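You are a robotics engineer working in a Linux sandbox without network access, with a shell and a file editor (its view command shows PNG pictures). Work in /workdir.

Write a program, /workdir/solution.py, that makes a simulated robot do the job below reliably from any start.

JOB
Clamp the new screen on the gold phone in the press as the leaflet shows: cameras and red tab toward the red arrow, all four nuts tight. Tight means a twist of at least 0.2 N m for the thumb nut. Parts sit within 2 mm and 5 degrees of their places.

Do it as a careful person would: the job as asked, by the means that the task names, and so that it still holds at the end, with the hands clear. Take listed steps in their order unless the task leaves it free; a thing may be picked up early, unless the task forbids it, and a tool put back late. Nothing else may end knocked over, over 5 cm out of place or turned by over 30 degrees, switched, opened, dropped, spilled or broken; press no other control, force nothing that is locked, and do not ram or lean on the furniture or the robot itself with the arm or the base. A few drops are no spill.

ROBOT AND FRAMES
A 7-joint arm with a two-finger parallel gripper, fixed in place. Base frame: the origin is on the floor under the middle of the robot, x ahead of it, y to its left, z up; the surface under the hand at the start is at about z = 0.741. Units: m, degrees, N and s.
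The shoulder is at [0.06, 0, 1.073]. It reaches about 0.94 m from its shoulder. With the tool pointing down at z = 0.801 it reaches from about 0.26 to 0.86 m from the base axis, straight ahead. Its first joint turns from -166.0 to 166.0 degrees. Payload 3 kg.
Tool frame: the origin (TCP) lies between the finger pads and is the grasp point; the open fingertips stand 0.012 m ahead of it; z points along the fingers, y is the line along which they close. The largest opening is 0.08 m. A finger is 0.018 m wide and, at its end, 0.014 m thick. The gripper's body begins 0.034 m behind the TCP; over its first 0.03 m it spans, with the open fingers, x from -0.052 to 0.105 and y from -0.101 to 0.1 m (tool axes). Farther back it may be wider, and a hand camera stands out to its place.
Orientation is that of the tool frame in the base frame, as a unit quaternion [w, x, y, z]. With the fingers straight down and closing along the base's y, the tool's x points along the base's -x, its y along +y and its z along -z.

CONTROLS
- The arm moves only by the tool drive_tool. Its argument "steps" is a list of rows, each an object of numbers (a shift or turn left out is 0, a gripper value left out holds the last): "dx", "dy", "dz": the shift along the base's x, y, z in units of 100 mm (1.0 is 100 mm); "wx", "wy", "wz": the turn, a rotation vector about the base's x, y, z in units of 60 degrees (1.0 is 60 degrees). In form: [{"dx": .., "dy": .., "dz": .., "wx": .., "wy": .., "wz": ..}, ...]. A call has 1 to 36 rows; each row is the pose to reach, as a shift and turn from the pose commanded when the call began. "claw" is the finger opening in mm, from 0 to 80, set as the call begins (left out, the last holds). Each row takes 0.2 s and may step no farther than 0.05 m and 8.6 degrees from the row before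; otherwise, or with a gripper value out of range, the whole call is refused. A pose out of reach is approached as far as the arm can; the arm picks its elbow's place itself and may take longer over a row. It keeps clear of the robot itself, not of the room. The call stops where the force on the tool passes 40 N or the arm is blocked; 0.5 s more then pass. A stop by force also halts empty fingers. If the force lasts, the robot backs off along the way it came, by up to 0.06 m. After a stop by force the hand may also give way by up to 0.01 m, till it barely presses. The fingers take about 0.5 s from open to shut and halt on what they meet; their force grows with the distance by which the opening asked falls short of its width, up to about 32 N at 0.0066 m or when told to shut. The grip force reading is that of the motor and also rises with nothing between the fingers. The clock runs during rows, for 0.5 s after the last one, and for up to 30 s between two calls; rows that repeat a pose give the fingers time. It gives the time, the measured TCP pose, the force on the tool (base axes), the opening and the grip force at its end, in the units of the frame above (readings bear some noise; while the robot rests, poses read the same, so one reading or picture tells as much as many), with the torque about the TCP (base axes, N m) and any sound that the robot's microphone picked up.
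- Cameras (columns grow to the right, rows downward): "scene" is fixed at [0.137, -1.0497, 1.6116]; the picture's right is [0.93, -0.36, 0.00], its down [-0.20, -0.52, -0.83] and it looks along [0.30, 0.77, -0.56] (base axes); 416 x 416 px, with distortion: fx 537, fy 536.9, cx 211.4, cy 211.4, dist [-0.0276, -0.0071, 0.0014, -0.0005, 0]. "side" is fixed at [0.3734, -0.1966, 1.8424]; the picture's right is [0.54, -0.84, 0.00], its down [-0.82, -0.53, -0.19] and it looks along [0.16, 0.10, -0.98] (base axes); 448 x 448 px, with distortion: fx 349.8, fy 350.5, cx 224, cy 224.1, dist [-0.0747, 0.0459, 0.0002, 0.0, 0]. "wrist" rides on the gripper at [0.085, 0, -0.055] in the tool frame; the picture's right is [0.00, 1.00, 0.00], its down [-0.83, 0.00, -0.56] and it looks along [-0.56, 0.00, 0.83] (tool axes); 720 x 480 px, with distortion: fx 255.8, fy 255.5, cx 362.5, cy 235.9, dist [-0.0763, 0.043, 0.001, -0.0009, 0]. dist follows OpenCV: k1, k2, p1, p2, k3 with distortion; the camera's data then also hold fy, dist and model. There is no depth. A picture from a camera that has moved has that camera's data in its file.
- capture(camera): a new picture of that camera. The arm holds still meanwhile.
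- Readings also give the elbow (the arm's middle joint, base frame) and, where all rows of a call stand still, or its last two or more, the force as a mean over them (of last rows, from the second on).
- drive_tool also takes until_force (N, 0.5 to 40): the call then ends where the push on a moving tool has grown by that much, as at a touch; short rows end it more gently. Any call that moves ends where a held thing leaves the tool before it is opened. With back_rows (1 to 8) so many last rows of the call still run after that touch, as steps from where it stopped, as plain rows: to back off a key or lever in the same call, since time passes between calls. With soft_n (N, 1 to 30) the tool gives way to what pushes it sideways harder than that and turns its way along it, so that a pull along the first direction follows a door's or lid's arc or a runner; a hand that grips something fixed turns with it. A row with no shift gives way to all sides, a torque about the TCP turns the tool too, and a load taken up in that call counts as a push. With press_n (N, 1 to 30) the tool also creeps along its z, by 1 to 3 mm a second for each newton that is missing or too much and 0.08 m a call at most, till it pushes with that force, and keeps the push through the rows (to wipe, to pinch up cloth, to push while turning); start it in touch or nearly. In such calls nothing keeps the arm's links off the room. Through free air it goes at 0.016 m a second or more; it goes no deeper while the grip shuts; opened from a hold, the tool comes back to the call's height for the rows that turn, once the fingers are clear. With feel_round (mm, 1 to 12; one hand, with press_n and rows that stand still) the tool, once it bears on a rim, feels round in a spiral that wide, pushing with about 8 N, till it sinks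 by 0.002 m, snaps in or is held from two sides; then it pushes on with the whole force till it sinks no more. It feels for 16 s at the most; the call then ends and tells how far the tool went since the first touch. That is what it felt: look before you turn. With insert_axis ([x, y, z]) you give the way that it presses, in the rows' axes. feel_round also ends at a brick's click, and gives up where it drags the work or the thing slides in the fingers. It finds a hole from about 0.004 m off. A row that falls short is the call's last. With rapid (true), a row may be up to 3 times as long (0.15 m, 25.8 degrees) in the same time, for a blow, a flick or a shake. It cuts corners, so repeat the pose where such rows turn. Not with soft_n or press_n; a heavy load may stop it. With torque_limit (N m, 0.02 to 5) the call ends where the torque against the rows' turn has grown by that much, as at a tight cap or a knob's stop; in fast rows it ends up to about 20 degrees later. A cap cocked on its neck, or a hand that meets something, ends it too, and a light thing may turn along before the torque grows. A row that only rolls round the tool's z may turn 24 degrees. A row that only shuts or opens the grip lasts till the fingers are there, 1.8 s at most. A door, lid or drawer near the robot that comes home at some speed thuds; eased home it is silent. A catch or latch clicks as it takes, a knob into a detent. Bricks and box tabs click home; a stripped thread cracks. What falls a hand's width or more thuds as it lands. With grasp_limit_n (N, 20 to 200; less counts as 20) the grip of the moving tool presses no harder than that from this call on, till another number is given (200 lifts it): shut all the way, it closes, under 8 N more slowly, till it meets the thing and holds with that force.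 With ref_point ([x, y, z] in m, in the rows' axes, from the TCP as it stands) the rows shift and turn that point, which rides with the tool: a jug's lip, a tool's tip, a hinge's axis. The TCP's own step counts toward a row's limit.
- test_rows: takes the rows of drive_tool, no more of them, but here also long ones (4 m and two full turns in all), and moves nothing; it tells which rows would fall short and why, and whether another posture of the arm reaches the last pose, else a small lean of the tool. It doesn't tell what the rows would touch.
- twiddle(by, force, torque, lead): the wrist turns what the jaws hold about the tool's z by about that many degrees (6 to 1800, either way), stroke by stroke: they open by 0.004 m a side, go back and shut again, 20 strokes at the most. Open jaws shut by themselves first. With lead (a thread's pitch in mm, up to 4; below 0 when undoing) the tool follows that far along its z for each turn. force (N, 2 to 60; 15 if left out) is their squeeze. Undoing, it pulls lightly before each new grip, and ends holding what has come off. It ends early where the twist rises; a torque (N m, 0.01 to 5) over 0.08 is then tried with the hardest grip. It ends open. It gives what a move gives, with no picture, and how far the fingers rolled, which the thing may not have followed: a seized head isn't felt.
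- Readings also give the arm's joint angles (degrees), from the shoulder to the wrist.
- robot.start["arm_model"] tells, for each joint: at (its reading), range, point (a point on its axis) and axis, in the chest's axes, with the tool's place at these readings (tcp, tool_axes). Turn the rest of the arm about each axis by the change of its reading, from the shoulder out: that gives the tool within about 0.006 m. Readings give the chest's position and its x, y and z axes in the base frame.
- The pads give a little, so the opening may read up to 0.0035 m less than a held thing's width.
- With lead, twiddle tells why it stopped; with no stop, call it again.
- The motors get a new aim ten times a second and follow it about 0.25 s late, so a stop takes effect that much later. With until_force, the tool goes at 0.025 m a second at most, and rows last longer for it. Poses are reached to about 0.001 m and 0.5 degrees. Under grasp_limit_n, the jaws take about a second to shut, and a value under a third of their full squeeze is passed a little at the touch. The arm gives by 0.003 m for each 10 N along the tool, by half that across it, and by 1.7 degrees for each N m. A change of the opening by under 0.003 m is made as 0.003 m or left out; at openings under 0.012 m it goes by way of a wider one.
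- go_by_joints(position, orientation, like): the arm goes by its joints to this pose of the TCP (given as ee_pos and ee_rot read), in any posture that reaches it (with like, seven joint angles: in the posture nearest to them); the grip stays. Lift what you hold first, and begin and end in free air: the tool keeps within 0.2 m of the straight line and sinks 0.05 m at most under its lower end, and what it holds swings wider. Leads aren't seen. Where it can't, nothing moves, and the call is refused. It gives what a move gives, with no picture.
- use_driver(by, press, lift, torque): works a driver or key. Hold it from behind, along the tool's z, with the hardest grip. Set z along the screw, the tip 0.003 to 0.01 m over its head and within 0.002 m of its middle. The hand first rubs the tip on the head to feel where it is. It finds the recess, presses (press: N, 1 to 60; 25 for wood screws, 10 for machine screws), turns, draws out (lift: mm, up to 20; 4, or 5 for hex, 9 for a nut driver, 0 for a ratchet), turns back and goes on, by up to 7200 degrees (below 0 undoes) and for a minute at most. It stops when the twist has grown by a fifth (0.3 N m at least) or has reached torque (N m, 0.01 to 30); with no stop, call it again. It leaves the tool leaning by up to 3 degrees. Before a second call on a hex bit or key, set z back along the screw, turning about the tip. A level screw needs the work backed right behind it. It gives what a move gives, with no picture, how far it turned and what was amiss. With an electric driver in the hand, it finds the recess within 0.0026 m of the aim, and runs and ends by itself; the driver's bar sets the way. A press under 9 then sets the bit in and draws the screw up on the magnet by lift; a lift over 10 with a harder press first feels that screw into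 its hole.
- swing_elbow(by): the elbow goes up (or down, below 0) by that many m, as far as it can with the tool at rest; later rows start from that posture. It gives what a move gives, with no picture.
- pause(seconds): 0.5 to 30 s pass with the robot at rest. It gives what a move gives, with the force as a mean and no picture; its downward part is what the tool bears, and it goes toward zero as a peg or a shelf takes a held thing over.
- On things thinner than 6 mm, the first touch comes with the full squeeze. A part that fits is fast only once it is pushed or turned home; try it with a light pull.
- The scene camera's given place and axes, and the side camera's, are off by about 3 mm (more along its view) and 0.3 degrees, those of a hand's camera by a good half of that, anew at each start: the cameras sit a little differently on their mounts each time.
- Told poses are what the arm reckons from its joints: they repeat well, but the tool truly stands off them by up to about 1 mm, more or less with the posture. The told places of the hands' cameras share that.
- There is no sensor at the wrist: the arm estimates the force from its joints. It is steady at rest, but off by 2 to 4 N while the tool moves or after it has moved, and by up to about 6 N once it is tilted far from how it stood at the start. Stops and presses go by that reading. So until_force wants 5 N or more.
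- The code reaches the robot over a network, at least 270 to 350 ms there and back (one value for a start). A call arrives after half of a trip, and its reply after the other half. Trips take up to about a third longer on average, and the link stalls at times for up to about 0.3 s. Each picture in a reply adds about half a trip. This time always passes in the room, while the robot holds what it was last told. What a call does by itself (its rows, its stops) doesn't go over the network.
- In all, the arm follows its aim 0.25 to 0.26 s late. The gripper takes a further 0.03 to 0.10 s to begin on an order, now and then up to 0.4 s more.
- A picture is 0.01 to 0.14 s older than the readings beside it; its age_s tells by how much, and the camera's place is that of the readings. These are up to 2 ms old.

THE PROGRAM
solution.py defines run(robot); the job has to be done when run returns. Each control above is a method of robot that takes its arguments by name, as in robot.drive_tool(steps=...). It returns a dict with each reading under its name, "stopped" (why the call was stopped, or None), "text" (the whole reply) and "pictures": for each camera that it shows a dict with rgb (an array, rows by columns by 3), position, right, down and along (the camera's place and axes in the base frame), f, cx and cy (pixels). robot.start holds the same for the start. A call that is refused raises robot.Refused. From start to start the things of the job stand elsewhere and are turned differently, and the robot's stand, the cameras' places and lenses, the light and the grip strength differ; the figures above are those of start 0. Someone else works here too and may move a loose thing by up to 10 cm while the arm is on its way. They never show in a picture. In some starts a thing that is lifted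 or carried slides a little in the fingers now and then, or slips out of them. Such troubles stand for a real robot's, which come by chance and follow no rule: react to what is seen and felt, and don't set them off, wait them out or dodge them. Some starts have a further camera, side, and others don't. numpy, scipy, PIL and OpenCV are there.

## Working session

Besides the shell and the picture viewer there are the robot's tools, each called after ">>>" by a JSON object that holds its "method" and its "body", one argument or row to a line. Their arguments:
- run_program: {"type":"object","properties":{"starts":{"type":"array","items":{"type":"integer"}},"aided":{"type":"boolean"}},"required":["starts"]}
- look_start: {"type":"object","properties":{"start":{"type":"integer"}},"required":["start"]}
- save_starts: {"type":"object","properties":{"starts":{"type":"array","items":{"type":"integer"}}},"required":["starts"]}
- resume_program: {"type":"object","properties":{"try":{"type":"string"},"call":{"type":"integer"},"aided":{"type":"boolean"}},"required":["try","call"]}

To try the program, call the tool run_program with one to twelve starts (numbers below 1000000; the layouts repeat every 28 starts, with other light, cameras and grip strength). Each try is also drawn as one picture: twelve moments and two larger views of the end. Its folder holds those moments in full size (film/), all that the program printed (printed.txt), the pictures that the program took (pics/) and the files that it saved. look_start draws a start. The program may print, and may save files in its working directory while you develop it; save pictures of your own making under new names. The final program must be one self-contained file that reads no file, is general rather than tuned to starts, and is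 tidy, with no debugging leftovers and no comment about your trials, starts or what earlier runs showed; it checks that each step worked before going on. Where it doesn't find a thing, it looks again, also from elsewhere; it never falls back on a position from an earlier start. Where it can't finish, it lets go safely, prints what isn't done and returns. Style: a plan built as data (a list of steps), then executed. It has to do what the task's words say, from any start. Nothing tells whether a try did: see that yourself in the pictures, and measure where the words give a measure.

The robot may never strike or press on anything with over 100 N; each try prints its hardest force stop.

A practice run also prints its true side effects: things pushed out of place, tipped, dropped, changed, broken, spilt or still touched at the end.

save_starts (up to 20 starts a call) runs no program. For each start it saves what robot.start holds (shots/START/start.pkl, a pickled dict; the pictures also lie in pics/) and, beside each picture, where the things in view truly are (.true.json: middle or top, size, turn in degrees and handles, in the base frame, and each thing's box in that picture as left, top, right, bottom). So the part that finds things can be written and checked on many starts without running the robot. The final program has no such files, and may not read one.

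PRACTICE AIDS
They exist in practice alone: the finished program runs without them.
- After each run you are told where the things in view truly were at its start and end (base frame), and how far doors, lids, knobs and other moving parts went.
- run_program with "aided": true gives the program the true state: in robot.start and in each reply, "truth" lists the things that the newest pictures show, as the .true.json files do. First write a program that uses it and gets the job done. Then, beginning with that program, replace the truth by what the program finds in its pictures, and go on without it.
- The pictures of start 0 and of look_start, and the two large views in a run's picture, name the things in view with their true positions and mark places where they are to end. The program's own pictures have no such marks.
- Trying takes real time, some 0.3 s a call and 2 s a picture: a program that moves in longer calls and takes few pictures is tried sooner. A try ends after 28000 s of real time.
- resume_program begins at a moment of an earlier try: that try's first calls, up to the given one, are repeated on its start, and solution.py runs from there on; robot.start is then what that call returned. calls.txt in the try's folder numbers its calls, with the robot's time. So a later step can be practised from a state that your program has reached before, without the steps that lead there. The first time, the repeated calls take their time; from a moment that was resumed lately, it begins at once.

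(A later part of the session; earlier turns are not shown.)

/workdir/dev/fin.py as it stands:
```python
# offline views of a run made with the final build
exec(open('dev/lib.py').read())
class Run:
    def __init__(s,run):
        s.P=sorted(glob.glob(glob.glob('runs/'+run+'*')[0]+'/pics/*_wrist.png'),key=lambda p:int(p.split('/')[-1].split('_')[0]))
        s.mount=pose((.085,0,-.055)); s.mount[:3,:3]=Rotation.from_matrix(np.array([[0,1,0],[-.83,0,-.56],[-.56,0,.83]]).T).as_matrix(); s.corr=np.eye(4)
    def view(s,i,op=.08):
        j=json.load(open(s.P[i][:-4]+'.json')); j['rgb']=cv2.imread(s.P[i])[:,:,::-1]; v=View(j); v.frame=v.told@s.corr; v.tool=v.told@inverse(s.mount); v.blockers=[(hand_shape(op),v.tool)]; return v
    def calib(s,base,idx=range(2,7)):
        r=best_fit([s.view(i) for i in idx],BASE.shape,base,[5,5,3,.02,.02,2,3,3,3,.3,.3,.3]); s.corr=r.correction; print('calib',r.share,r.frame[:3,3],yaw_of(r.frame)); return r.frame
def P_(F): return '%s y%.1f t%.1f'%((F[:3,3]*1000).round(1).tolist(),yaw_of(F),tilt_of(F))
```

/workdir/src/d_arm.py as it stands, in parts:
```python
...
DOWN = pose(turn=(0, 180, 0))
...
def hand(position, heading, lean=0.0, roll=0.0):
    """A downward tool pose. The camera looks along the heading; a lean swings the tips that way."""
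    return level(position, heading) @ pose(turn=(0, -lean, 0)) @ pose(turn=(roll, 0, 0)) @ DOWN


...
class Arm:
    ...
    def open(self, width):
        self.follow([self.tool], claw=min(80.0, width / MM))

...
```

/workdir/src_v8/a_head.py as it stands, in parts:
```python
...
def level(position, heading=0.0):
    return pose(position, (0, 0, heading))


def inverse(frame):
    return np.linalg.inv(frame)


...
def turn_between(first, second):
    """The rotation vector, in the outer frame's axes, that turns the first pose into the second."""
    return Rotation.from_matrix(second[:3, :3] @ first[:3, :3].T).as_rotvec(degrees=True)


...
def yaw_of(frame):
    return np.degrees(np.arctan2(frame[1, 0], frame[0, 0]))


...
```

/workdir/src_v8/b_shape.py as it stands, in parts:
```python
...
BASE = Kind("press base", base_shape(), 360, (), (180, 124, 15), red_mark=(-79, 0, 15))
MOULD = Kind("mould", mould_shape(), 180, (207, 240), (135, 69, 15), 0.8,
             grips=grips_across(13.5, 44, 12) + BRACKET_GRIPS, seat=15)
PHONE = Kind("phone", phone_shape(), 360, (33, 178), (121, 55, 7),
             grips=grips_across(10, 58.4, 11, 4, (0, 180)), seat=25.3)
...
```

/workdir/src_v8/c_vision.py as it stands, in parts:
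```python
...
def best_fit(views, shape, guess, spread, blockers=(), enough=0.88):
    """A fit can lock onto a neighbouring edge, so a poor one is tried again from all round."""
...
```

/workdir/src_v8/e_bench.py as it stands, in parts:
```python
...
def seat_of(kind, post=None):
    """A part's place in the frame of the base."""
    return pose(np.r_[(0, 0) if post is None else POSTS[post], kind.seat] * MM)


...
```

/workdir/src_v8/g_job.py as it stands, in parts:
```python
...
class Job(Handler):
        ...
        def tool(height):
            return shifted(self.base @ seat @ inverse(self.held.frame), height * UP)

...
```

View /workdir/runs/054_start186/film.png

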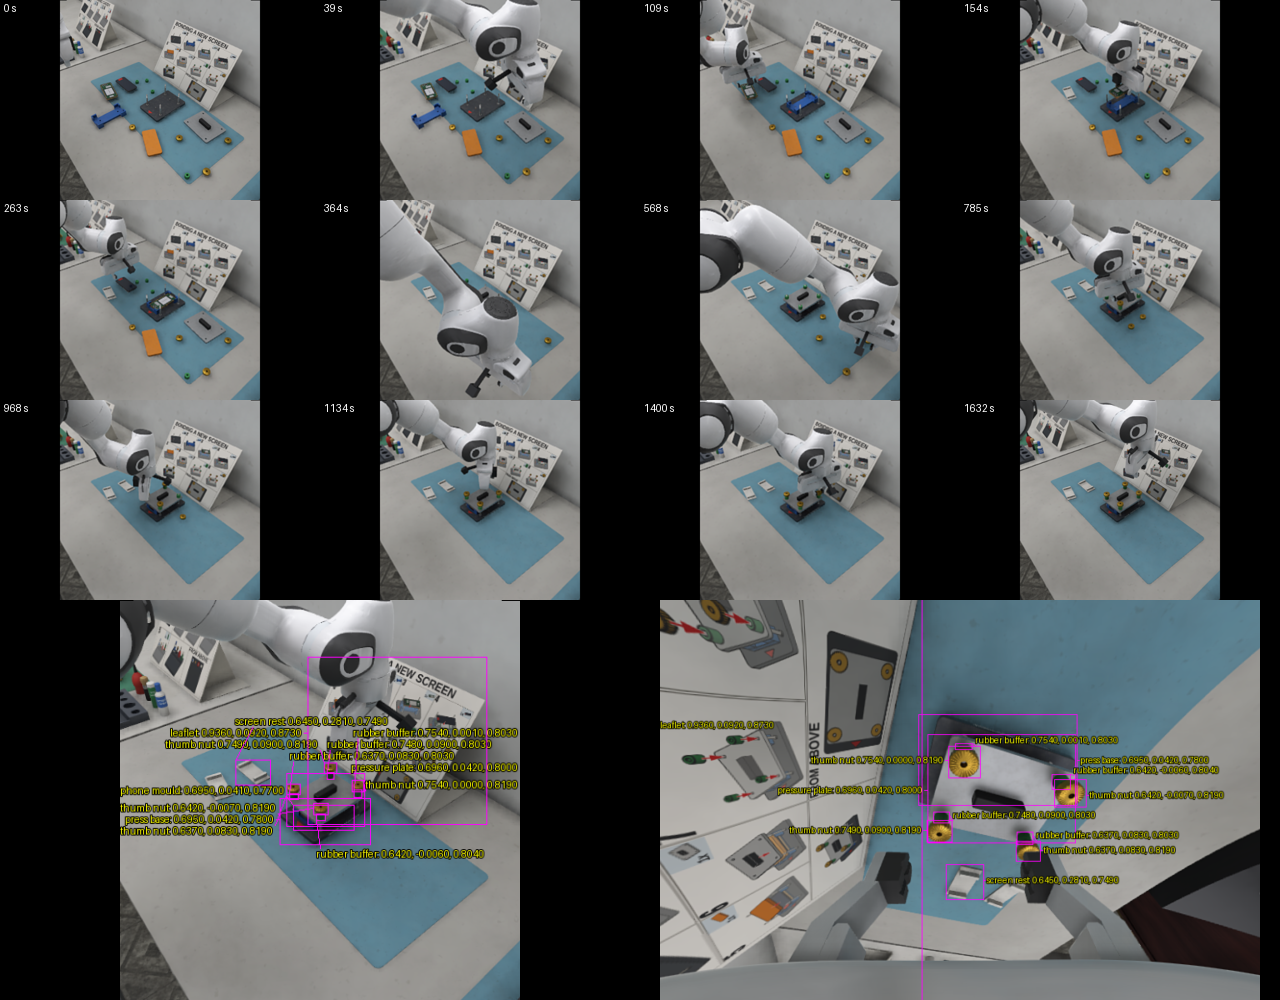

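```bash
cd /workdir; sed -n 50,125p runs/054_start186/calls.txt | cut -c1-150 | grep -n "" | head -80; ls runs/054_start186/pics | sed -n 15,50p | tr '\n' ' '
```

```text
1:50 99.8 s drive_tool
2:51 100.1 s capture
3:52 102.5 s drive_tool
4:53 105.5 s drive_tool
5:54 106.7 s drive_tool
6:55 107.1 s capture
7:56 108.8 s drive_tool
8:57 109.2 s capture
9:58 110.8 s drive_tool
10:59 112.1 s drive_tool
11:60 114.9 s drive_tool
12:61 116.6 s drive_tool
13:62 118.3 s drive_tool
14:63 120.3 s drive_tool
15:64 121.7 s swing_elbow
16:65 125.5 s drive_tool
17:66 126.8 s drive_tool
18:67 127.1 s capture
19:68 129.4 s drive_tool
20:69 129.7 s capture
21:70 131.2 s drive_tool
22:71 133.6 s drive_tool
23:72 134.0 s capture
24:73 136.2 s drive_tool
25:74 136.5 s capture
26:75 138.0 s drive_tool
27:76 138.3 s capture
28:77 139.8 s drive_tool
29:78 141.4 s drive_tool
30:79 141.8 s capture
31:80 143.4 s drive_tool
32:81 143.7 s capture
33:82 145.1 s drive_tool
34:83 145.4 s capture
35:84 147.0 s drive_tool
36:85 148.6 s drive_tool
37:86 148.9 s capture
38:87 150.5 s drive_tool
39:88 152.2 s drive_tool
40:89 153.8 s swing_elbow
41:90 157.8 s drive_tool
42:91 159.6 s drive_tool
43:92 162.6 s drive_tool
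44:93 163.9 s drive_tool
45:94 165.7 s drive_tool
46:95 167.0 s drive_tool
47:96 169.1 s drive_tool
48:97 172.2 s drive_tool
49:98 172.5 s capture
50:99 175.9 s drive_tool
51:100 176.3 s capture
52:101 179.5 s drive_tool
53:102 179.8 s capture
54:103 181.8 s drive_tool
55:104 182.1 s capture
56:105 184.2 s drive_tool
57:106 184.5 s capture
58:107 186.9 s drive_tool
59:108 187.2 s capture
60:109 189.8 s drive_tool
61:110 190.1 s capture
62:111 192.5 s drive_tool
63:112 192.9 s capture
64:113 223.2 s drive_tool
65:114 223.5 s capture
66:115 225.3 s drive_tool
67:116 225.6 s capture
68:117 227.2 s drive_tool
69:118 228.5 s drive_tool
70:119 231.3 s drive_tool
71:120 233.1 s drive_tool
72:121 234.8 s drive_tool
73:122 236.7 s drive_tool
74:123 240.6 s drive_tool
75:124 241.9 s drive_tool
76:125 242.2 s capture
013_wrist.json 013_wrist.png 015_wrist.json 015_wrist.png 018_wrist.json 018_wrist.png 020_wrist.json 020_wrist.png 023_wrist.json 023_wrist.png 025_wrist.json 025_wrist.png 028_wrist.json 028_wrist.png 030_wrist.json 030_wrist.png 033_wrist.json 033_wrist.png 035_wrist.json 035_wrist.png 038_wrist.json 038_wrist.png 041_wrist.json 041_wrist.png 043_wrist.json 043_wrist.png 054_wrist.json 054_wrist.png 056_wrist.json 056_wrist.png 060_wrist.json 060_wrist.png 063_wrist.json 063_wrist.png 068_wrist.json 068_wrist.png 
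```

```bash
cd /workdir && ls runs/054_start186/pics/*_wrist.png | sed -n 18,32p | tr '\n' ' '; cat > /tmp/t57.py <<'E'
exec(open('dev/fin.py').read())
R=Run('054_start186'); names=[int(p.split('/')[-1].split('_')[0]) for p in R.P]
print(list(enumerate(names))[15:34])
base=R.calib(level([.696,.042,.741],3))
tiles=[]
for i in range(22,32):
    v=R.view(i,.0575); print(i,names[i],P_(v.tool@DOWN))
for i in (23,25,28,31):
    tiles.append(cv2.imread(R.P[i])[40:440,110:610])
cv2.imwrite('view/ph186.png',np.vstack([np.hstack(tiles[:2]),np.hstack(tiles[2:])]))
E
python3 /tmp/t57.py
```

```text
runs/054_start186/pics/043_wrist.png runs/054_start186/pics/054_wrist.png runs/054_start186/pics/056_wrist.png runs/054_start186/pics/060_wrist.png runs/054_start186/pics/063_wrist.png runs/054_start186/pics/068_wrist.png runs/054_start186/pics/071_wrist.png runs/054_start186/pics/083_wrist.png runs/054_start186/pics/086_wrist.png runs/054_start186/pics/089_wrist.png runs/054_start186/pics/091_wrist.png runs/054_start186/pics/094_wrist.png runs/054_start186/pics/097_wrist.png runs/054_start186/pics/099_wrist.png runs/054_start186/pics/102_wrist.png [(15, 38), (16, 41), (17, 43), (18, 54), (19, 56), (20, 60), (21, 63), (22, 68), (23, 71), (24, 83), (25, 86), (26, 89), (27, 91), (28, 94), (29, 97), (30, 99), (31, 102), (32, 105), (33, 120)]
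calib 0.9768403639371381 [0.69646995 0.04313592 0.74121599] 3.1100830929239893
22 68 [530.9, 208.3, 831.0] y78.0 t1.7
23 71 [547.6, 286.0, 810.8] y77.9 t1.5
24 83 [696.1, 42.6, 846.2] y-176.4 t0.3
25 86 [696.3, 43.6, 802.2] y-176.5 t0.4
26 89 [697.1, 43.5, 785.3] y-176.9 t0.1
27 91 [696.3, 43.0, 806.8] y-176.4 t5.6
28 94 [696.8, 43.7, 802.6] y-176.9 t5.7
29 97 [697.0, 43.1, 790.7] y-176.5 t5.6
30 99 [696.8, 43.7, 806.1] y-176.9 t5.5
31 102 [697.0, 43.6, 802.4] y-176.4 t5.5
```

View /workdir/view/ph186.png

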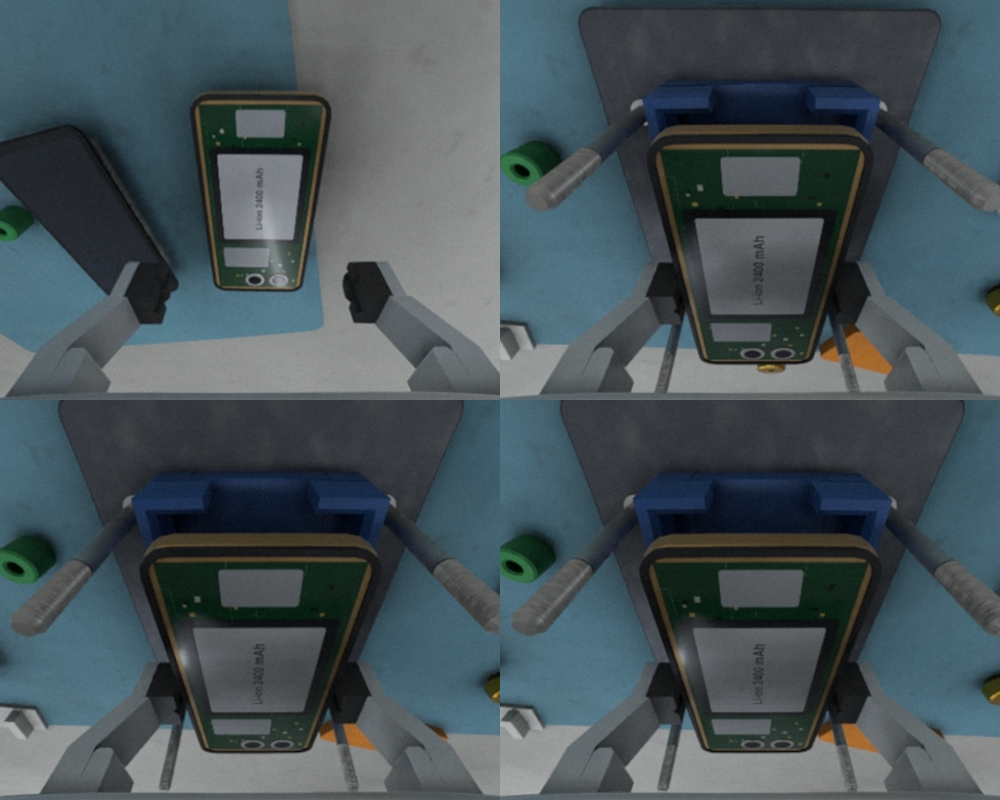

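```bash
cd /workdir && cat > /tmp/t58.py <<'E'
import glob,re,collections
C=collections.Counter()
for f in sorted(glob.glob('runs/0[2-5]*/debug.txt')):
    if int(f[5:8])<28: continue
    L=open(f).read().split('\n'); step=''
    for i,l in enumerate(L):
        if l.startswith('=='): step=l.split(None,4)[4]
        m=re.match(r'\s+offset ([\d.]+) over (-?[\d.]+) turn',l)
        if m and 'measure_held' in L[i-1] and any(k in step for k in('lay the','set the','slide the')):
            k=step.split()[2]; C[k]+=1
            lim=24 if k=='plate' else 5
            if float(m[1])>=2 or float(m[2])>=lim: C[k+' miss']+=1; print(f[5:17],k,l.strip(),'|',L[i-1].strip()[:80])
print(C)
E
python3 /tmp/t58.py
cat > /tmp/t59.py <<'E'
exec(open('dev/fin.py').read())
R=Run('054_start186'); base=R.calib(level([.696,.042,.741],3))
hp=None
for i in range(24,33):
    v=R.view(i,.0575); g=v.tool@inverse(hand((0,0,.01),180)) if hp is None else v.tool@hp
    r=best_fit([v],PHONE.shape,g,[4,2,3,1,4,1],[],.85); hp=inverse(v.tool)@r.frame
    v.blockers.append((PHONE.shape,r.frame)); m=best_fit([v],MOULD.shape,base@seat_of(MOULD),[2,2,.3,.1,.1,1],[(BASE.shape,base)],.8); b=best_fit([v],BASE.shape,base,[2,2,.05,.02,.02,.3],[(MOULD.shape,m.frame)],.8)
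    L=inverse(b.frame)@r.frame; print(i,'%.2f'%r.share,'phone in base',(L[:3,3]*1e3).round(1),turn_between(np.eye(4),L).round(1),'mould %.2f'%m.share,((inverse(b.frame)@m.frame)[:3,3]*1e3).round(1),round(yaw_of(inverse(b.frame)@m.frame),1))
E
python3 /tmp/t59.py
```

```text
029_start114 phone offset 0.8 over 14.3 turn 0.1 | #71 p25 measure_held 0.89 n238 d[0.0, 0.0, 0.0] r[0.2, 0.2, 0.0]
032_start128 phone offset 0.7 over 14.6 turn 0.1 | #165 p39 measure_held 0.86 n230 d[-0.0, 0.0, 0.0] r[-0.0, 0.1, -0.0]
032_start130 mould offset 0.3 over 5.0 turn 0.2 | #53 p22 measure_held 0.74 n173 d[-0.1, 0.0, 0.0] r[0.0, -0.0, 0.0]
033_start141 screen offset 0.6 over 6.7 turn 0.3 | #94 p31 measure_held 0.93 n95 d[0.6, -0.0, 0.2] r[-0.1, 0.2, 0.1]
033_start142 screen offset 1.7 over 7.0 turn 0.5 | #94 p31 measure_held 0.83 n117 d[1.7, -0.1, 0.4] r[0.2, 0.4, 0.1]
033_start146 phone offset 1.0 over 14.0 turn 0.7 | #169 p39 measure_held 0.89 n235 d[0.1, -0.0, 0.1] r[0.0, -0.7, 0.0]
033_start163 screen offset 2.4 over 1.4 turn 0.5 | #131 p41 measure_held 0.90 n114 d[1.6, -0.0, 0.3] r[-0.0, 0.8, 0.1]
041_start154 phone offset 1.1 over 13.6 turn 0.6 | #138 p35 measure_held 0.91 n242 d[0.0, 0.0, 0.0] r[-0.0, 0.0, -0.0]
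041_start154 screen offset 1.5 over 6.6 turn 0.4 | #167 p44 measure_held 0.94 n131 d[1.1, -0.0, 0.2] r[-0.1, 0.3, 0.0]
042_start167 phone offset 0.9 over 13.9 turn 0.3 | #105 p31 measure_held 0.92 n245 d[0.0, -0.0, 0.0] r[-0.0, 0.4, 0.0]
045_start171 phone offset 0.7 over 13.3 turn 0.8 | #100 p30 measure_held 0.89 n237 d[0.1, 0.0, 0.0] r[0.1, -0.3, -0.1]
048_start183 phone offset 0.9 over 13.6 turn 0.2 | #173 p51 measure_held 0.91 n243 d[0.0, -0.0, 0.1] r[-0.0, -0.1, 0.0]
Counter({'phone': 64, 'mould': 57, 'screen': 57, 'pad': 52, 'plate': 51, 'phone miss': 7, 'screen miss': 4, 'mould miss': 1})
calib 0.9768403639371381 [0.69646995 0.04313592 0.74121599] 3.1100830929239893
24 0.93 phone in base [-0.  -0.6 95.3] [ 0.3 -0.1  0.1] mould 0.85 [-0.3 -0.1 15.2] -0.1
25 0.91 phone in base [ 0.2  0.3 51.4] [-0.1  0.2  0.2] mould 0.85 [-0.1  0.  15.2] -0.2
26 0.88 phone in base [ 1.4  0.3 34.6] [ 0.1 -5.6 -0.2] mould 0.64 [ 0.2 -0.  15.6] -0.1
27 0.92 phone in base [-0.7 -0.4 56.1] [0.2 0.1 0.4] mould 0.74 [ 0.1  0.1 15.2] -0.1
28 0.92 phone in base [-0.1  0.4 52. ] [ 0.2  0.1 -0.4] mould 0.87 [ 0.1 -0.  15. ] 0.2
29 0.92 phone in base [-0.8  0.1 40. ] [ 0.1 -0.1 -0.1] mould 0.73 [-0.7  0.2 15.2] -0.8
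30 0.92 phone in base [ 0.   0.4 55.3] [ 0.1 -0.1 -0.2] mould 0.82 [ 0.2  0.  14.9] 0.3
31 0.92 phone in base [ 0.   0.4 51.7] [ 0.1 -0.1  0.2] mould 0.86 [ 0.1 -0.1 15. ] 0.3
32 0.92 phone in base [-0.6  0.1 40.5] [ 0.1  0.2 -0. ] mould 0.77 [-0.9 -0.  15.1] -0.7
```

>>> {"method": "run_program", "body": {
  "starts": [198,199,200,201,202,203,204,205]
}}

```text
start 198: the program ran to its end; ended at 1577 s after 782 calls; force stops 0; side effects: none; picture: runs/055_start198/film.png
truly, at the start (base frame, m): press base middle [0.753, 0.027, 0.78], turned -88.0 degrees; phone mould middle [0.807, 0.244, 0.755], turned -76.0 degrees; opened gold phone middle [0.597, 0.24, 0.76], turned -54.0 degrees; new screen middle [0.713, 0.243, 0.757], turned -90.0 degrees; pressure pad middle [0.51, -0.284, 0.745], turned -75.0 degrees; pressure plate middle [0.773, -0.331, 0.755], turned -165.0 degrees; rubber buffer middle [0.556, 0.073, 0.748], turned 36.0 degrees; rubber buffer middle [0.614, -0.068, 0.75], turned 128.0 degrees; rubber buffer middle [0.708, -0.215, 0.75], turned 102.0 degrees; rubber buffer middle [0.708, -0.15, 0.75], turned -5.0 degrees; thumb nut middle [0.649, -0.314, 0.749], turned -155.0 degrees; thumb nut middle [0.802, -0.176, 0.749], turned 52.0 degrees; thumb nut middle [0.628, 0.012, 0.749], turned 175.0 degrees; thumb nut middle [0.563, -0.024, 0.749], turned 77.0 degrees; phone rest middle [0.597, 0.24, 0.749], turned -54.0 degrees; screen rest middle [0.713, 0.243, 0.749], turned -90.0 degrees
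truly, at the end (base frame, m): press base middle [0.75, 0.025, 0.78], turned -89.0 degrees; phone mould middle [0.75, 0.025, 0.77], turned 91.0 degrees; opened gold phone middle [0.75, 0.025, 0.771], turned -89.0 degrees; new screen middle [0.751, 0.026, 0.776], turned -89.0 degrees; pressure pad middle [0.751, 0.025, 0.782], turned 90.0 degrees; pressure plate middle [0.75, 0.025, 0.8], turned -89.0 degrees; rubber buffer middle [0.796, -0.03, 0.803], turned 31.0 degrees; rubber buffer middle [0.706, -0.031, 0.803], turned 141.0 degrees; rubber buffer middle [0.705, 0.081, 0.804], turned 123.0 degrees; rubber buffer middle [0.794, 0.082, 0.803], turned 7.0 degrees; thumb nut middle [0.796, -0.03, 0.819], turned -133.0 degrees; thumb nut middle [0.705, 0.081, 0.819], turned -70.0 degrees; thumb nut middle [0.706, -0.031, 0.819], turned -26.0 degrees; thumb nut middle [0.795, 0.082, 0.819], turned 129.0 degrees; leaflet middle [0.995, 0.01, 0.873], turned -91.0 degrees; screen rest middle [0.713, 0.243, 0.749], turned -90.0 degrees
Trouble with the step 'set the mould on the two pins': the mould is not where it was.
The screen is clamped on the phone, and all four nuts are tight.

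start 199: the program ran to its end; ended at 1547 s after 775 calls; force stops 0; side effects: none; picture: runs/055_start199/film.png
truly, at the start (base frame, m): press base middle [0.673, 0.065, 0.78], turned -90.0 degrees; phone mould middle [0.717, 0.28, 0.755], turned -92.0 degrees; opened gold phone middle [0.48, 0.292, 0.76], turned -115.0 degrees; new screen middle [0.595, 0.274, 0.757], turned -90.0 degrees; pressure pad middle [0.587, -0.195, 0.747], turned -67.0 degrees; pressure plate middle [0.716, -0.171, 0.755], turned -89.0 degrees; rubber buffer middle [0.766, 0.069, 0.75], turned 55.0 degrees; rubber buffer middle [0.569, 0.037, 0.75], turned 1.0 degrees; rubber buffer middle [0.454, -0.08, 0.748], turned -113.0 degrees; rubber buffer middle [0.486, 0.17, 0.75], turned 66.0 degrees; thumb nut middle [0.418, -0.203, 0.747], turned -42.0 degrees; thumb nut middle [0.504, 0.004, 0.749], turned -173.0 degrees; thumb nut middle [0.567, 0.135, 0.749], turned 162.0 degrees; thumb nut middle [0.597, -0.07, 0.749], turned -168.0 degrees; screen rest middle [0.595, 0.274, 0.749], turned -90.0 degrees
truly, at the end (base frame, m): press base middle [0.673, 0.064, 0.78], turned -90.0 degrees; phone mould middle [0.673, 0.064, 0.77], turned -90.0 degrees; opened gold phone middle [0.673, 0.064, 0.77], turned -90.0 degrees; new screen middle [0.673, 0.064, 0.776], turned -90.0 degrees; pressure pad middle [0.673, 0.064, 0.782], turned 90.0 degrees; pressure plate middle [0.672, 0.065, 0.8], turned -90.0 degrees; rubber buffer middle [0.717, 0.121, 0.803], turned 76.0 degrees; rubber buffer middle [0.628, 0.008, 0.803], turned 81.0 degrees; rubber buffer middle [0.627, 0.121, 0.803], turned -82.0 degrees; rubber buffer middle [0.718, 0.009, 0.803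], turned 106.0 degrees; thumb nut middle [0.627, 0.12, 0.819], turned -20.0 degrees; thumb nut middle [0.718, 0.009, 0.819], turned 2.0 degrees; thumb nut middle [0.628, 0.008, 0.819], turned 168.0 degrees; thumb nut middle [0.717, 0.121, 0.819], turned -78.0 degrees; leaflet middle [0.892, 0.065, 0.873], turned -90.0 degrees; screen rest middle [0.595, 0.274, 0.749], turned -90.0 degrees
Trouble with the step 'lay the pad on the screen': the pad is not where it was.
The screen is clamped on the phone, and all four nuts are tight.

start 200: the program ran to its end; ended at 1492 s after 755 calls; force stops 0; side effects: none; picture: runs/055_start200/film.png
truly, at the start (base frame, m): press base middle [0.694, 0.161, 0.78], turned 102.0 degrees; phone mould middle [0.767, 0.405, 0.755], turned 72.0 degrees; opened gold phone middle [0.482, 0.348, 0.758], turned -73.0 degrees; new screen middle [0.622, 0.408, 0.757], turned -65.0 degrees; pressure pad middle [0.483, -0.179, 0.746], turned -62.0 degrees; pressure plate middle [0.74, -0.037, 0.755], turned -81.0 degrees; rubber buffer middle [0.566, 0.205, 0.75], turned 10.0 degrees; rubber buffer middle [0.533, 0.12, 0.75], turned 145.0 degrees; rubber buffer middle [0.444, -0.047, 0.748], turned 103.0 degrees; rubber buffer middle [0.582, 0.098, 0.75], turned -48.0 degrees; thumb nut middle [0.742, -0.149, 0.749], turned 18.0 degrees; thumb nut middle [0.364, -0.037, 0.747], turned 11.0 degrees; thumb nut middle [0.574, 0.0, 0.749], turned 60.0 degrees; thumb nut middle [0.471, 0.034, 0.747], turned -31.0 degrees; phone rest middle [0.482, 0.348, 0.747], turned -73.0 degrees
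truly, at the end (base frame, m): press base middle [0.693, 0.161, 0.78], turned 103.0 degrees; phone mould middle [0.693, 0.161, 0.77], turned 102.0 degrees; opened gold phone middle [0.694, 0.161, 0.77], turned 102.0 degrees; new screen middle [0.693, 0.161, 0.776], turned 102.0 degrees; pressure pad middle [0.693, 0.16, 0.782], turned 103.0 degrees; pressure plate middle [0.693, 0.161, 0.8], turned -77.0 degrees; rubber buffer middle [0.724, 0.226, 0.803], turned -75.0 degrees; rubber buffer middle [0.661, 0.096, 0.803], turned 145.0 degrees; rubber buffer middle [0.637, 0.205, 0.803], turned 169.0 degrees; rubber buffer middle [0.749, 0.116, 0.804], turned -19.0 degrees; thumb nut middle [0.637, 0.206, 0.819], turned 46.0 degrees; thumb nut middle [0.725, 0.225, 0.819], turned 132.0 degrees; thumb nut middle [0.661, 0.096, 0.819], turned 92.0 degrees; thumb nut middle [0.749, 0.116, 0.819], turned -173.0 degrees; leaflet middle [0.935, 0.163, 0.873], turned -90.0 degrees; screen rest middle [0.622, 0.408, 0.749], turned -65.0 degrees
Trouble with the step 'put a buffer on post 1': the arm was stopped (stopped in row 7: the held thing left the tool; the commanded pose is now the measured one).
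Trouble with the step 'put a buffer on post 1': the buffer is not where it was.
The screen is clamped on the phone, and all four nuts are tight.

start 201: the program ran to its end; ended at 1554 s after 784 calls; force stops 0; side effects: none; picture: runs/055_start201/film.png
truly, at the start (base frame, m): press base middle [0.669, 0.11, 0.78], turned 180.0 degrees; phone mould middle [0.728, 0.326, 0.755], turned -71.0 degrees; opened gold phone middle [0.518, 0.221, 0.76], turned -87.0 degrees; new screen middle [0.62, 0.311, 0.757], turned -89.0 degrees; pressure pad middle [0.497, -0.152, 0.747], turned -108.0 degrees; pressure plate middle [0.701, -0.158, 0.755], turned -94.0 degrees; rubber buffer middle [0.536, 0.072, 0.75], turned -149.0 degrees; rubber buffer middle [0.703, -0.053, 0.75], turned -169.0 degrees; rubber buffer middle [0.609, -0.086, 0.75], turned -14.0 degrees; rubber buffer middle [0.476, 0.011, 0.75], turned -121.0 degrees; thumb nut middle [0.569, -0.003, 0.749], turned 59.0 degrees; thumb nut middle [0.451, 0.115, 0.747], turned 149.0 degrees; thumb nut middle [0.694, 0.0, 0.749], turned -154.0 degrees; thumb nut middle [0.738, -0.31, 0.749], turned 68.0 degrees; phone rest middle [0.518, 0.221, 0.749], turned -87.0 degrees; screen rest middle [0.62, 0.311, 0.749], turned -89.0 degrees
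truly, at the end (base frame, m): press base middle [0.667, 0.109, 0.78], turned -180.0 degrees; phone mould middle [0.667, 0.109, 0.77], turned -180.0 degrees; opened gold phone middle [0.667, 0.109, 0.77], turned -180.0 degrees; new screen middle [0.667, 0.109, 0.776], turned -180.0 degrees; pressure pad middle [0.667, 0.109, 0.782], turned -180.0 degrees; pressure plate middle [0.667, 0.109, 0.8], turned -180.0 degrees; rubber buffer middle [0.611, 0.153, 0.803], turned -105.0 degrees; rubber buffer middle [0.723, 0.064, 0.803], turned -169.0 degrees; rubber buffer middle [0.611, 0.064, 0.803], turned -12.0 degrees; rubber buffer middle [0.723, 0.154, 0.803], turned -100.0 degrees; thumb nut middle [0.723, 0.064, 0.819], turned 139.0 degrees; thumb nut middle [0.611, 0.064, 0.819], turned 165.0 degrees; thumb nut middle [0.611, 0.154, 0.819], turned -105.0 degrees; thumb nut middle [0.723, 0.154, 0.819], turned 172.0 degrees; phone rest middle [0.519, 0.221, 0.749], turned -87.0 degrees; screen rest middle [0.62, 0.311, 0.749], turned -89.0 degrees
Trouble with the step 'lay the phone in the mould, cameras toward the arrow': the arm was stopped (stopped in row 4: the held thing left the tool; the commanded pose is now the measured one).
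Trouble with the step 'screw a nut onto post 1': the arm was stopped (stopped in row 4: the held thing left the tool; the commanded pose is now the measured one).
The screen is clamped on the phone, and all four nuts are tight.

start 202: the program ran to its end; ended at 1865 s after 909 calls; force stops 0; side effects: none; picture: runs/055_start202/film.png
truly, at the start (base frame, m): press base middle [0.588, 0.566, 0.78], turned -46.0 degrees; phone mould middle [0.442, 0.707, 0.755], turned 135.0 degrees; opened gold phone middle [0.283, 0.595, 0.76], turned -42.0 degrees; new screen middle [0.31, 0.686, 0.757], turned -39.0 degrees; pressure pad middle [0.552, 0.326, 0.747], turned -45.0 degrees; pressure plate middle [0.73, 0.402, 0.755], turned -39.0 degrees; rubber buffer middle [0.503, 0.481, 0.75], turned 30.0 degrees; rubber buffer middle [0.301, 0.489, 0.748], turned -96.0 degrees; rubber buffer middle [0.365, 0.548, 0.75], turned -57.0 degrees; rubber buffer middle [0.224, 0.526, 0.748], turned 22.0 degrees; thumb nut middle [0.34, 0.383, 0.747], turned 74.0 degrees; thumb nut middle [0.439, 0.56, 0.749], turned 130.0 degrees; thumb nut middle [0.597, 0.181, 0.747], turned -147.0 degrees; thumb nut middle [0.5, 0.287, 0.747], turned 168.0 degrees
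truly, at the end (base frame, m): press base middle [0.562, 0.538, 0.78], turned -47.0 degrees; phone mould middle [0.562, 0.538, 0.77], turned 133.0 degrees; opened gold phone middle [0.562, 0.538, 0.771], turned -47.0 degrees; new screen middle [0.562, 0.538, 0.776], turned -47.0 degrees; pressure pad middle [0.562, 0.537, 0.782], turned -47.0 degrees; pressure plate middle [0.562, 0.538, 0.8], turned -47.0 degrees; rubber buffer middle [0.567, 0.466, 0.803], turned 22.0 degrees; rubber buffer middle [0.632, 0.528, 0.803], turned -97.0 degrees; rubber buffer middle [0.556, 0.609, 0.803], turned -106.0 degrees; rubber buffer middle [0.491, 0.548, 0.803], turned 10.0 degrees; thumb nut middle [0.556, 0.609, 0.819], turned 123.0 degrees; thumb nut middle [0.567, 0.466, 0.819], turned -155.0 degrees; thumb nut middle [0.633, 0.528, 0.819], turned -43.0 degrees; thumb nut middle [0.491, 0.548, 0.819], turned -93.0 degrees; leaflet middle [0.661, 0.748, 0.873], turned -46.0 degrees; phone rest middle [0.283, 0.595, 0.749], turned -42.0 degrees
Trouble with the step 'screw a nut onto post 3': the arm was stopped (stopped in row 5: the held thing left the tool; the commanded pose is now the measured one).
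The screen is clamped on the phone, and all four nuts are tight.

start 203: the program ran to its end; ended at 1570 s after 772 calls; force stops 0; side effects: none; picture: runs/055_start203/film.png
truly, at the start (base frame, m): press base middle [0.69, 0.224, 0.78], turned 149.0 degrees; phone mould middle [0.757, 0.434, 0.755], turned -99.0 degrees; opened gold phone middle [0.469, 0.392, 0.758], turned -60.0 degrees; new screen middle [0.613, 0.421, 0.757], turned -92.0 degrees; pressure pad middle [0.63, -0.014, 0.747], turned -72.0 degrees; pressure plate middle [0.763, -0.005, 0.755], turned -90.0 degrees; rubber buffer middle [0.533, 0.118, 0.75], turned 127.0 degrees; rubber buffer middle [0.733, 0.095, 0.75], turned -101.0 degrees; rubber buffer middle [0.584, 0.082, 0.75], turned -130.0 degrees; rubber buffer middle [0.496, -0.043, 0.748], turned 125.0 degrees; thumb nut middle [0.434, 0.249, 0.747], turned -11.0 degrees; thumb nut middle [0.728, -0.133, 0.749], turned -172.0 degrees; thumb nut middle [0.533, -0.154, 0.749], turned 83.0 degrees; thumb nut middle [0.453, 0.168, 0.747], turned -171.0 degrees; green phone middle [0.61, -0.385, 0.81], turned -90.0 degrees; red phone middle [0.662, -0.385, 0.81], turned -90.0 degrees
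truly, at the end (base frame, m): press base middle [0.69, 0.223, 0.78], turned 150.0 degrees; phone mould middle [0.69, 0.224, 0.77], turned -30.0 degrees; opened gold phone middle [0.69, 0.224, 0.771], turned 150.0 degrees; new screen middle [0.69, 0.223, 0.776], turned 150.0 degrees; pressure pad middle [0.691, 0.224, 0.782], turned -30.0 degrees; pressure plate middle [0.69, 0.223, 0.8], turned -30.0 degrees; rubber buffer middle [0.716, 0.156, 0.803], turned -13.0 degrees; rubber buffer middle [0.664, 0.29, 0.803], turned -102.0 degrees; rubber buffer middle [0.761, 0.234, 0.803], turned -120.0 degrees; rubber buffer middle [0.619, 0.213, 0.803], turned 146.0 degrees; thumb nut middle [0.664, 0.29, 0.819], turned 45.0 degrees; thumb nut middle [0.619, 0.212, 0.819], turned -57.0 degrees; thumb nut middle [0.716, 0.156, 0.819], turned -159.0 degrees; thumb nut middle [0.761, 0.234, 0.819], turned -76.0 degrees; screen rest middle [0.613, 0.421, 0.749], turned -92.0 degrees; phone rest middle [0.469, 0.392, 0.747], turned -60.0 degrees
Trouble with the step 'lay the screen on the phone, red tab toward the arrow': the arm was stopped (stopped in row 4: the held thing left the tool; the commanded pose is now the measured one).
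Trouble with the step 'put a buffer on post 3': the buffer is not where it was.
The screen is clamped on the phone, and all four nuts are tight.

start 204: the program ran to its end; ended at 1455 s after 705 calls; force stops 0; side effects: none; picture: runs/055_start204/film.png
truly, at the start (base frame, m): press base middle [0.699, 0.187, 0.78], turned 139.0 degrees; phone mould middle [0.77, 0.443, 0.755], turned 74.0 degrees; opened gold phone middle [0.546, 0.394, 0.76], turned -109.0 degrees; new screen middle [0.647, 0.388, 0.757], turned -90.0 degrees; pressure pad middle [0.592, -0.032, 0.747], turned 1.0 degrees; pressure plate middle [0.763, -0.049, 0.755], turned -92.0 degrees; rubber buffer middle [0.532, 0.281, 0.75], turned 69.0 degrees; rubber buffer middle [0.488, 0.275, 0.748], turned -51.0 degrees; rubber buffer middle [0.42, 0.14, 0.748], turned 74.0 degrees; rubber buffer middle [0.492, 0.032, 0.748], turned -54.0 degrees; thumb nut middle [0.646, -0.146, 0.749], turned 0.0 degrees; thumb nut middle [0.491, -0.056, 0.747], turned 121.0 degrees; thumb nut middle [0.602, -0.223, 0.747], turned -110.0 degrees; thumb nut middle [0.568, -0.15, 0.749], turned 19.0 degrees; phone rest middle [0.546, 0.394, 0.749], turned -109.0 degrees; screen rest middle [0.647, 0.388, 0.749], turned -90.0 degrees
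truly, at the end (base frame, m): press base middle [0.698, 0.186, 0.78], turned 140.0 degrees; phone mould middle [0.698, 0.186, 0.77], turned 140.0 degrees; opened gold phone middle [0.698, 0.187, 0.771], turned 140.0 degrees; new screen middle [0.699, 0.186, 0.776], turned 140.0 degrees; pressure pad middle [0.698, 0.186, 0.782], turned 140.0 degrees; pressure plate middle [0.698, 0.186, 0.8], turned -40.0 degrees; rubber buffer middle [0.685, 0.257, 0.803], turned 59.0 degrees; rubber buffer middle [0.712, 0.116, 0.803], turned -35.0 degrees; rubber buffer middle [0.627, 0.188, 0.803], turned 84.0 degrees; rubber buffer middle [0.77, 0.184, 0.803], turned -43.0 degrees; thumb nut middle [0.685, 0.256, 0.819], turned 119.0 degrees; thumb nut middle [0.627, 0.188, 0.819], turned -68.0 degrees; thumb nut middle [0.77, 0.184, 0.819], turned 19.0 degrees; thumb nut middle [0.712, 0.115, 0.819], turned -164.0 degrees; screen rest middle [0.647, 0.388, 0.749], turned -90.0 degrees; phone rest middle [0.546, 0.394, 0.749], turned -109.0 degrees
Trouble with the step 'set the mould on the two pins': the mould is not where it was.
Trouble with the step 'screw a nut onto post 4': the nut does not sit right in the fingers.
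The screen is clamped on the phone, and all four nuts are tight.

start 205: the program ran to its end; ended at 1532 s after 738 calls; force stops 0; side effects: none; picture: runs/055_start205/film.png
truly, at the start (base frame, m): press base middle [0.689, -0.058, 0.78], turned 0.0 degrees; phone mould middle [0.757, 0.267, 0.755], turned -77.0 degrees; opened gold phone middle [0.488, 0.167, 0.759], turned -70.0 degrees; new screen middle [0.619, 0.128, 0.757], turned -88.0 degrees; pressure pad middle [0.62, -0.194, 0.747], turned 15.0 degrees; pressure plate middle [0.815, -0.334, 0.755], turned -155.0 degrees; rubber buffer middle [0.785, 0.076, 0.75], turned 160.0 degrees; rubber buffer middle [0.481, 0.068, 0.748], turned -133.0 degrees; rubber buffer middle [0.717, 0.091, 0.75], turned -82.0 degrees; rubber buffer middle [0.388, -0.211, 0.748], turned -151.0 degrees; thumb nut middle [0.767, -0.198, 0.749], turned 120.0 degrees; thumb nut middle [0.575, -0.28, 0.749], turned 9.0 degrees; thumb nut middle [0.56, -0.036, 0.749], turned 95.0 degrees; thumb nut middle [0.493, -0.135, 0.747], turned -88.0 degrees
truly, at the end (base frame, m): press base middle [0.688, -0.058, 0.78], turned -1.0 degrees; phone mould middle [0.689, -0.058, 0.77], turned 179.0 degrees; opened gold phone middle [0.689, -0.058, 0.771], turned -1.0 degrees; new screen middle [0.689, -0.058, 0.776], turned -1.0 degrees; pressure pad middle [0.688, -0.058, 0.782], turned -1.0 degrees; pressure plate middle [0.689, -0.058, 0.8], turned 179.0 degrees; rubber buffer middle [0.743, -0.105, 0.803], turned -169.0 degrees; rubber buffer middle [0.631, -0.102, 0.803], turned -160.0 degrees; rubber buffer middle [0.633, -0.012, 0.803], turned -112.0 degrees; rubber buffer middle [0.745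, -0.014, 0.803], turned -123.0 degrees; thumb nut middle [0.743, -0.105, 0.819], turned -109.0 degrees; thumb nut middle [0.745, -0.015, 0.819], turned 148.0 degrees; thumb nut middle [0.634, -0.012, 0.819], turned -137.0 degrees; thumb nut middle [0.631, -0.102, 0.819], turned -4.0 degrees; leaflet middle [0.936, 0.005, 0.873], turned -91.0 degrees; screen rest middle [0.619, 0.128, 0.749], turned -88.0 degrees
The screen is clamped on the phone, and all four nuts are tight.
```

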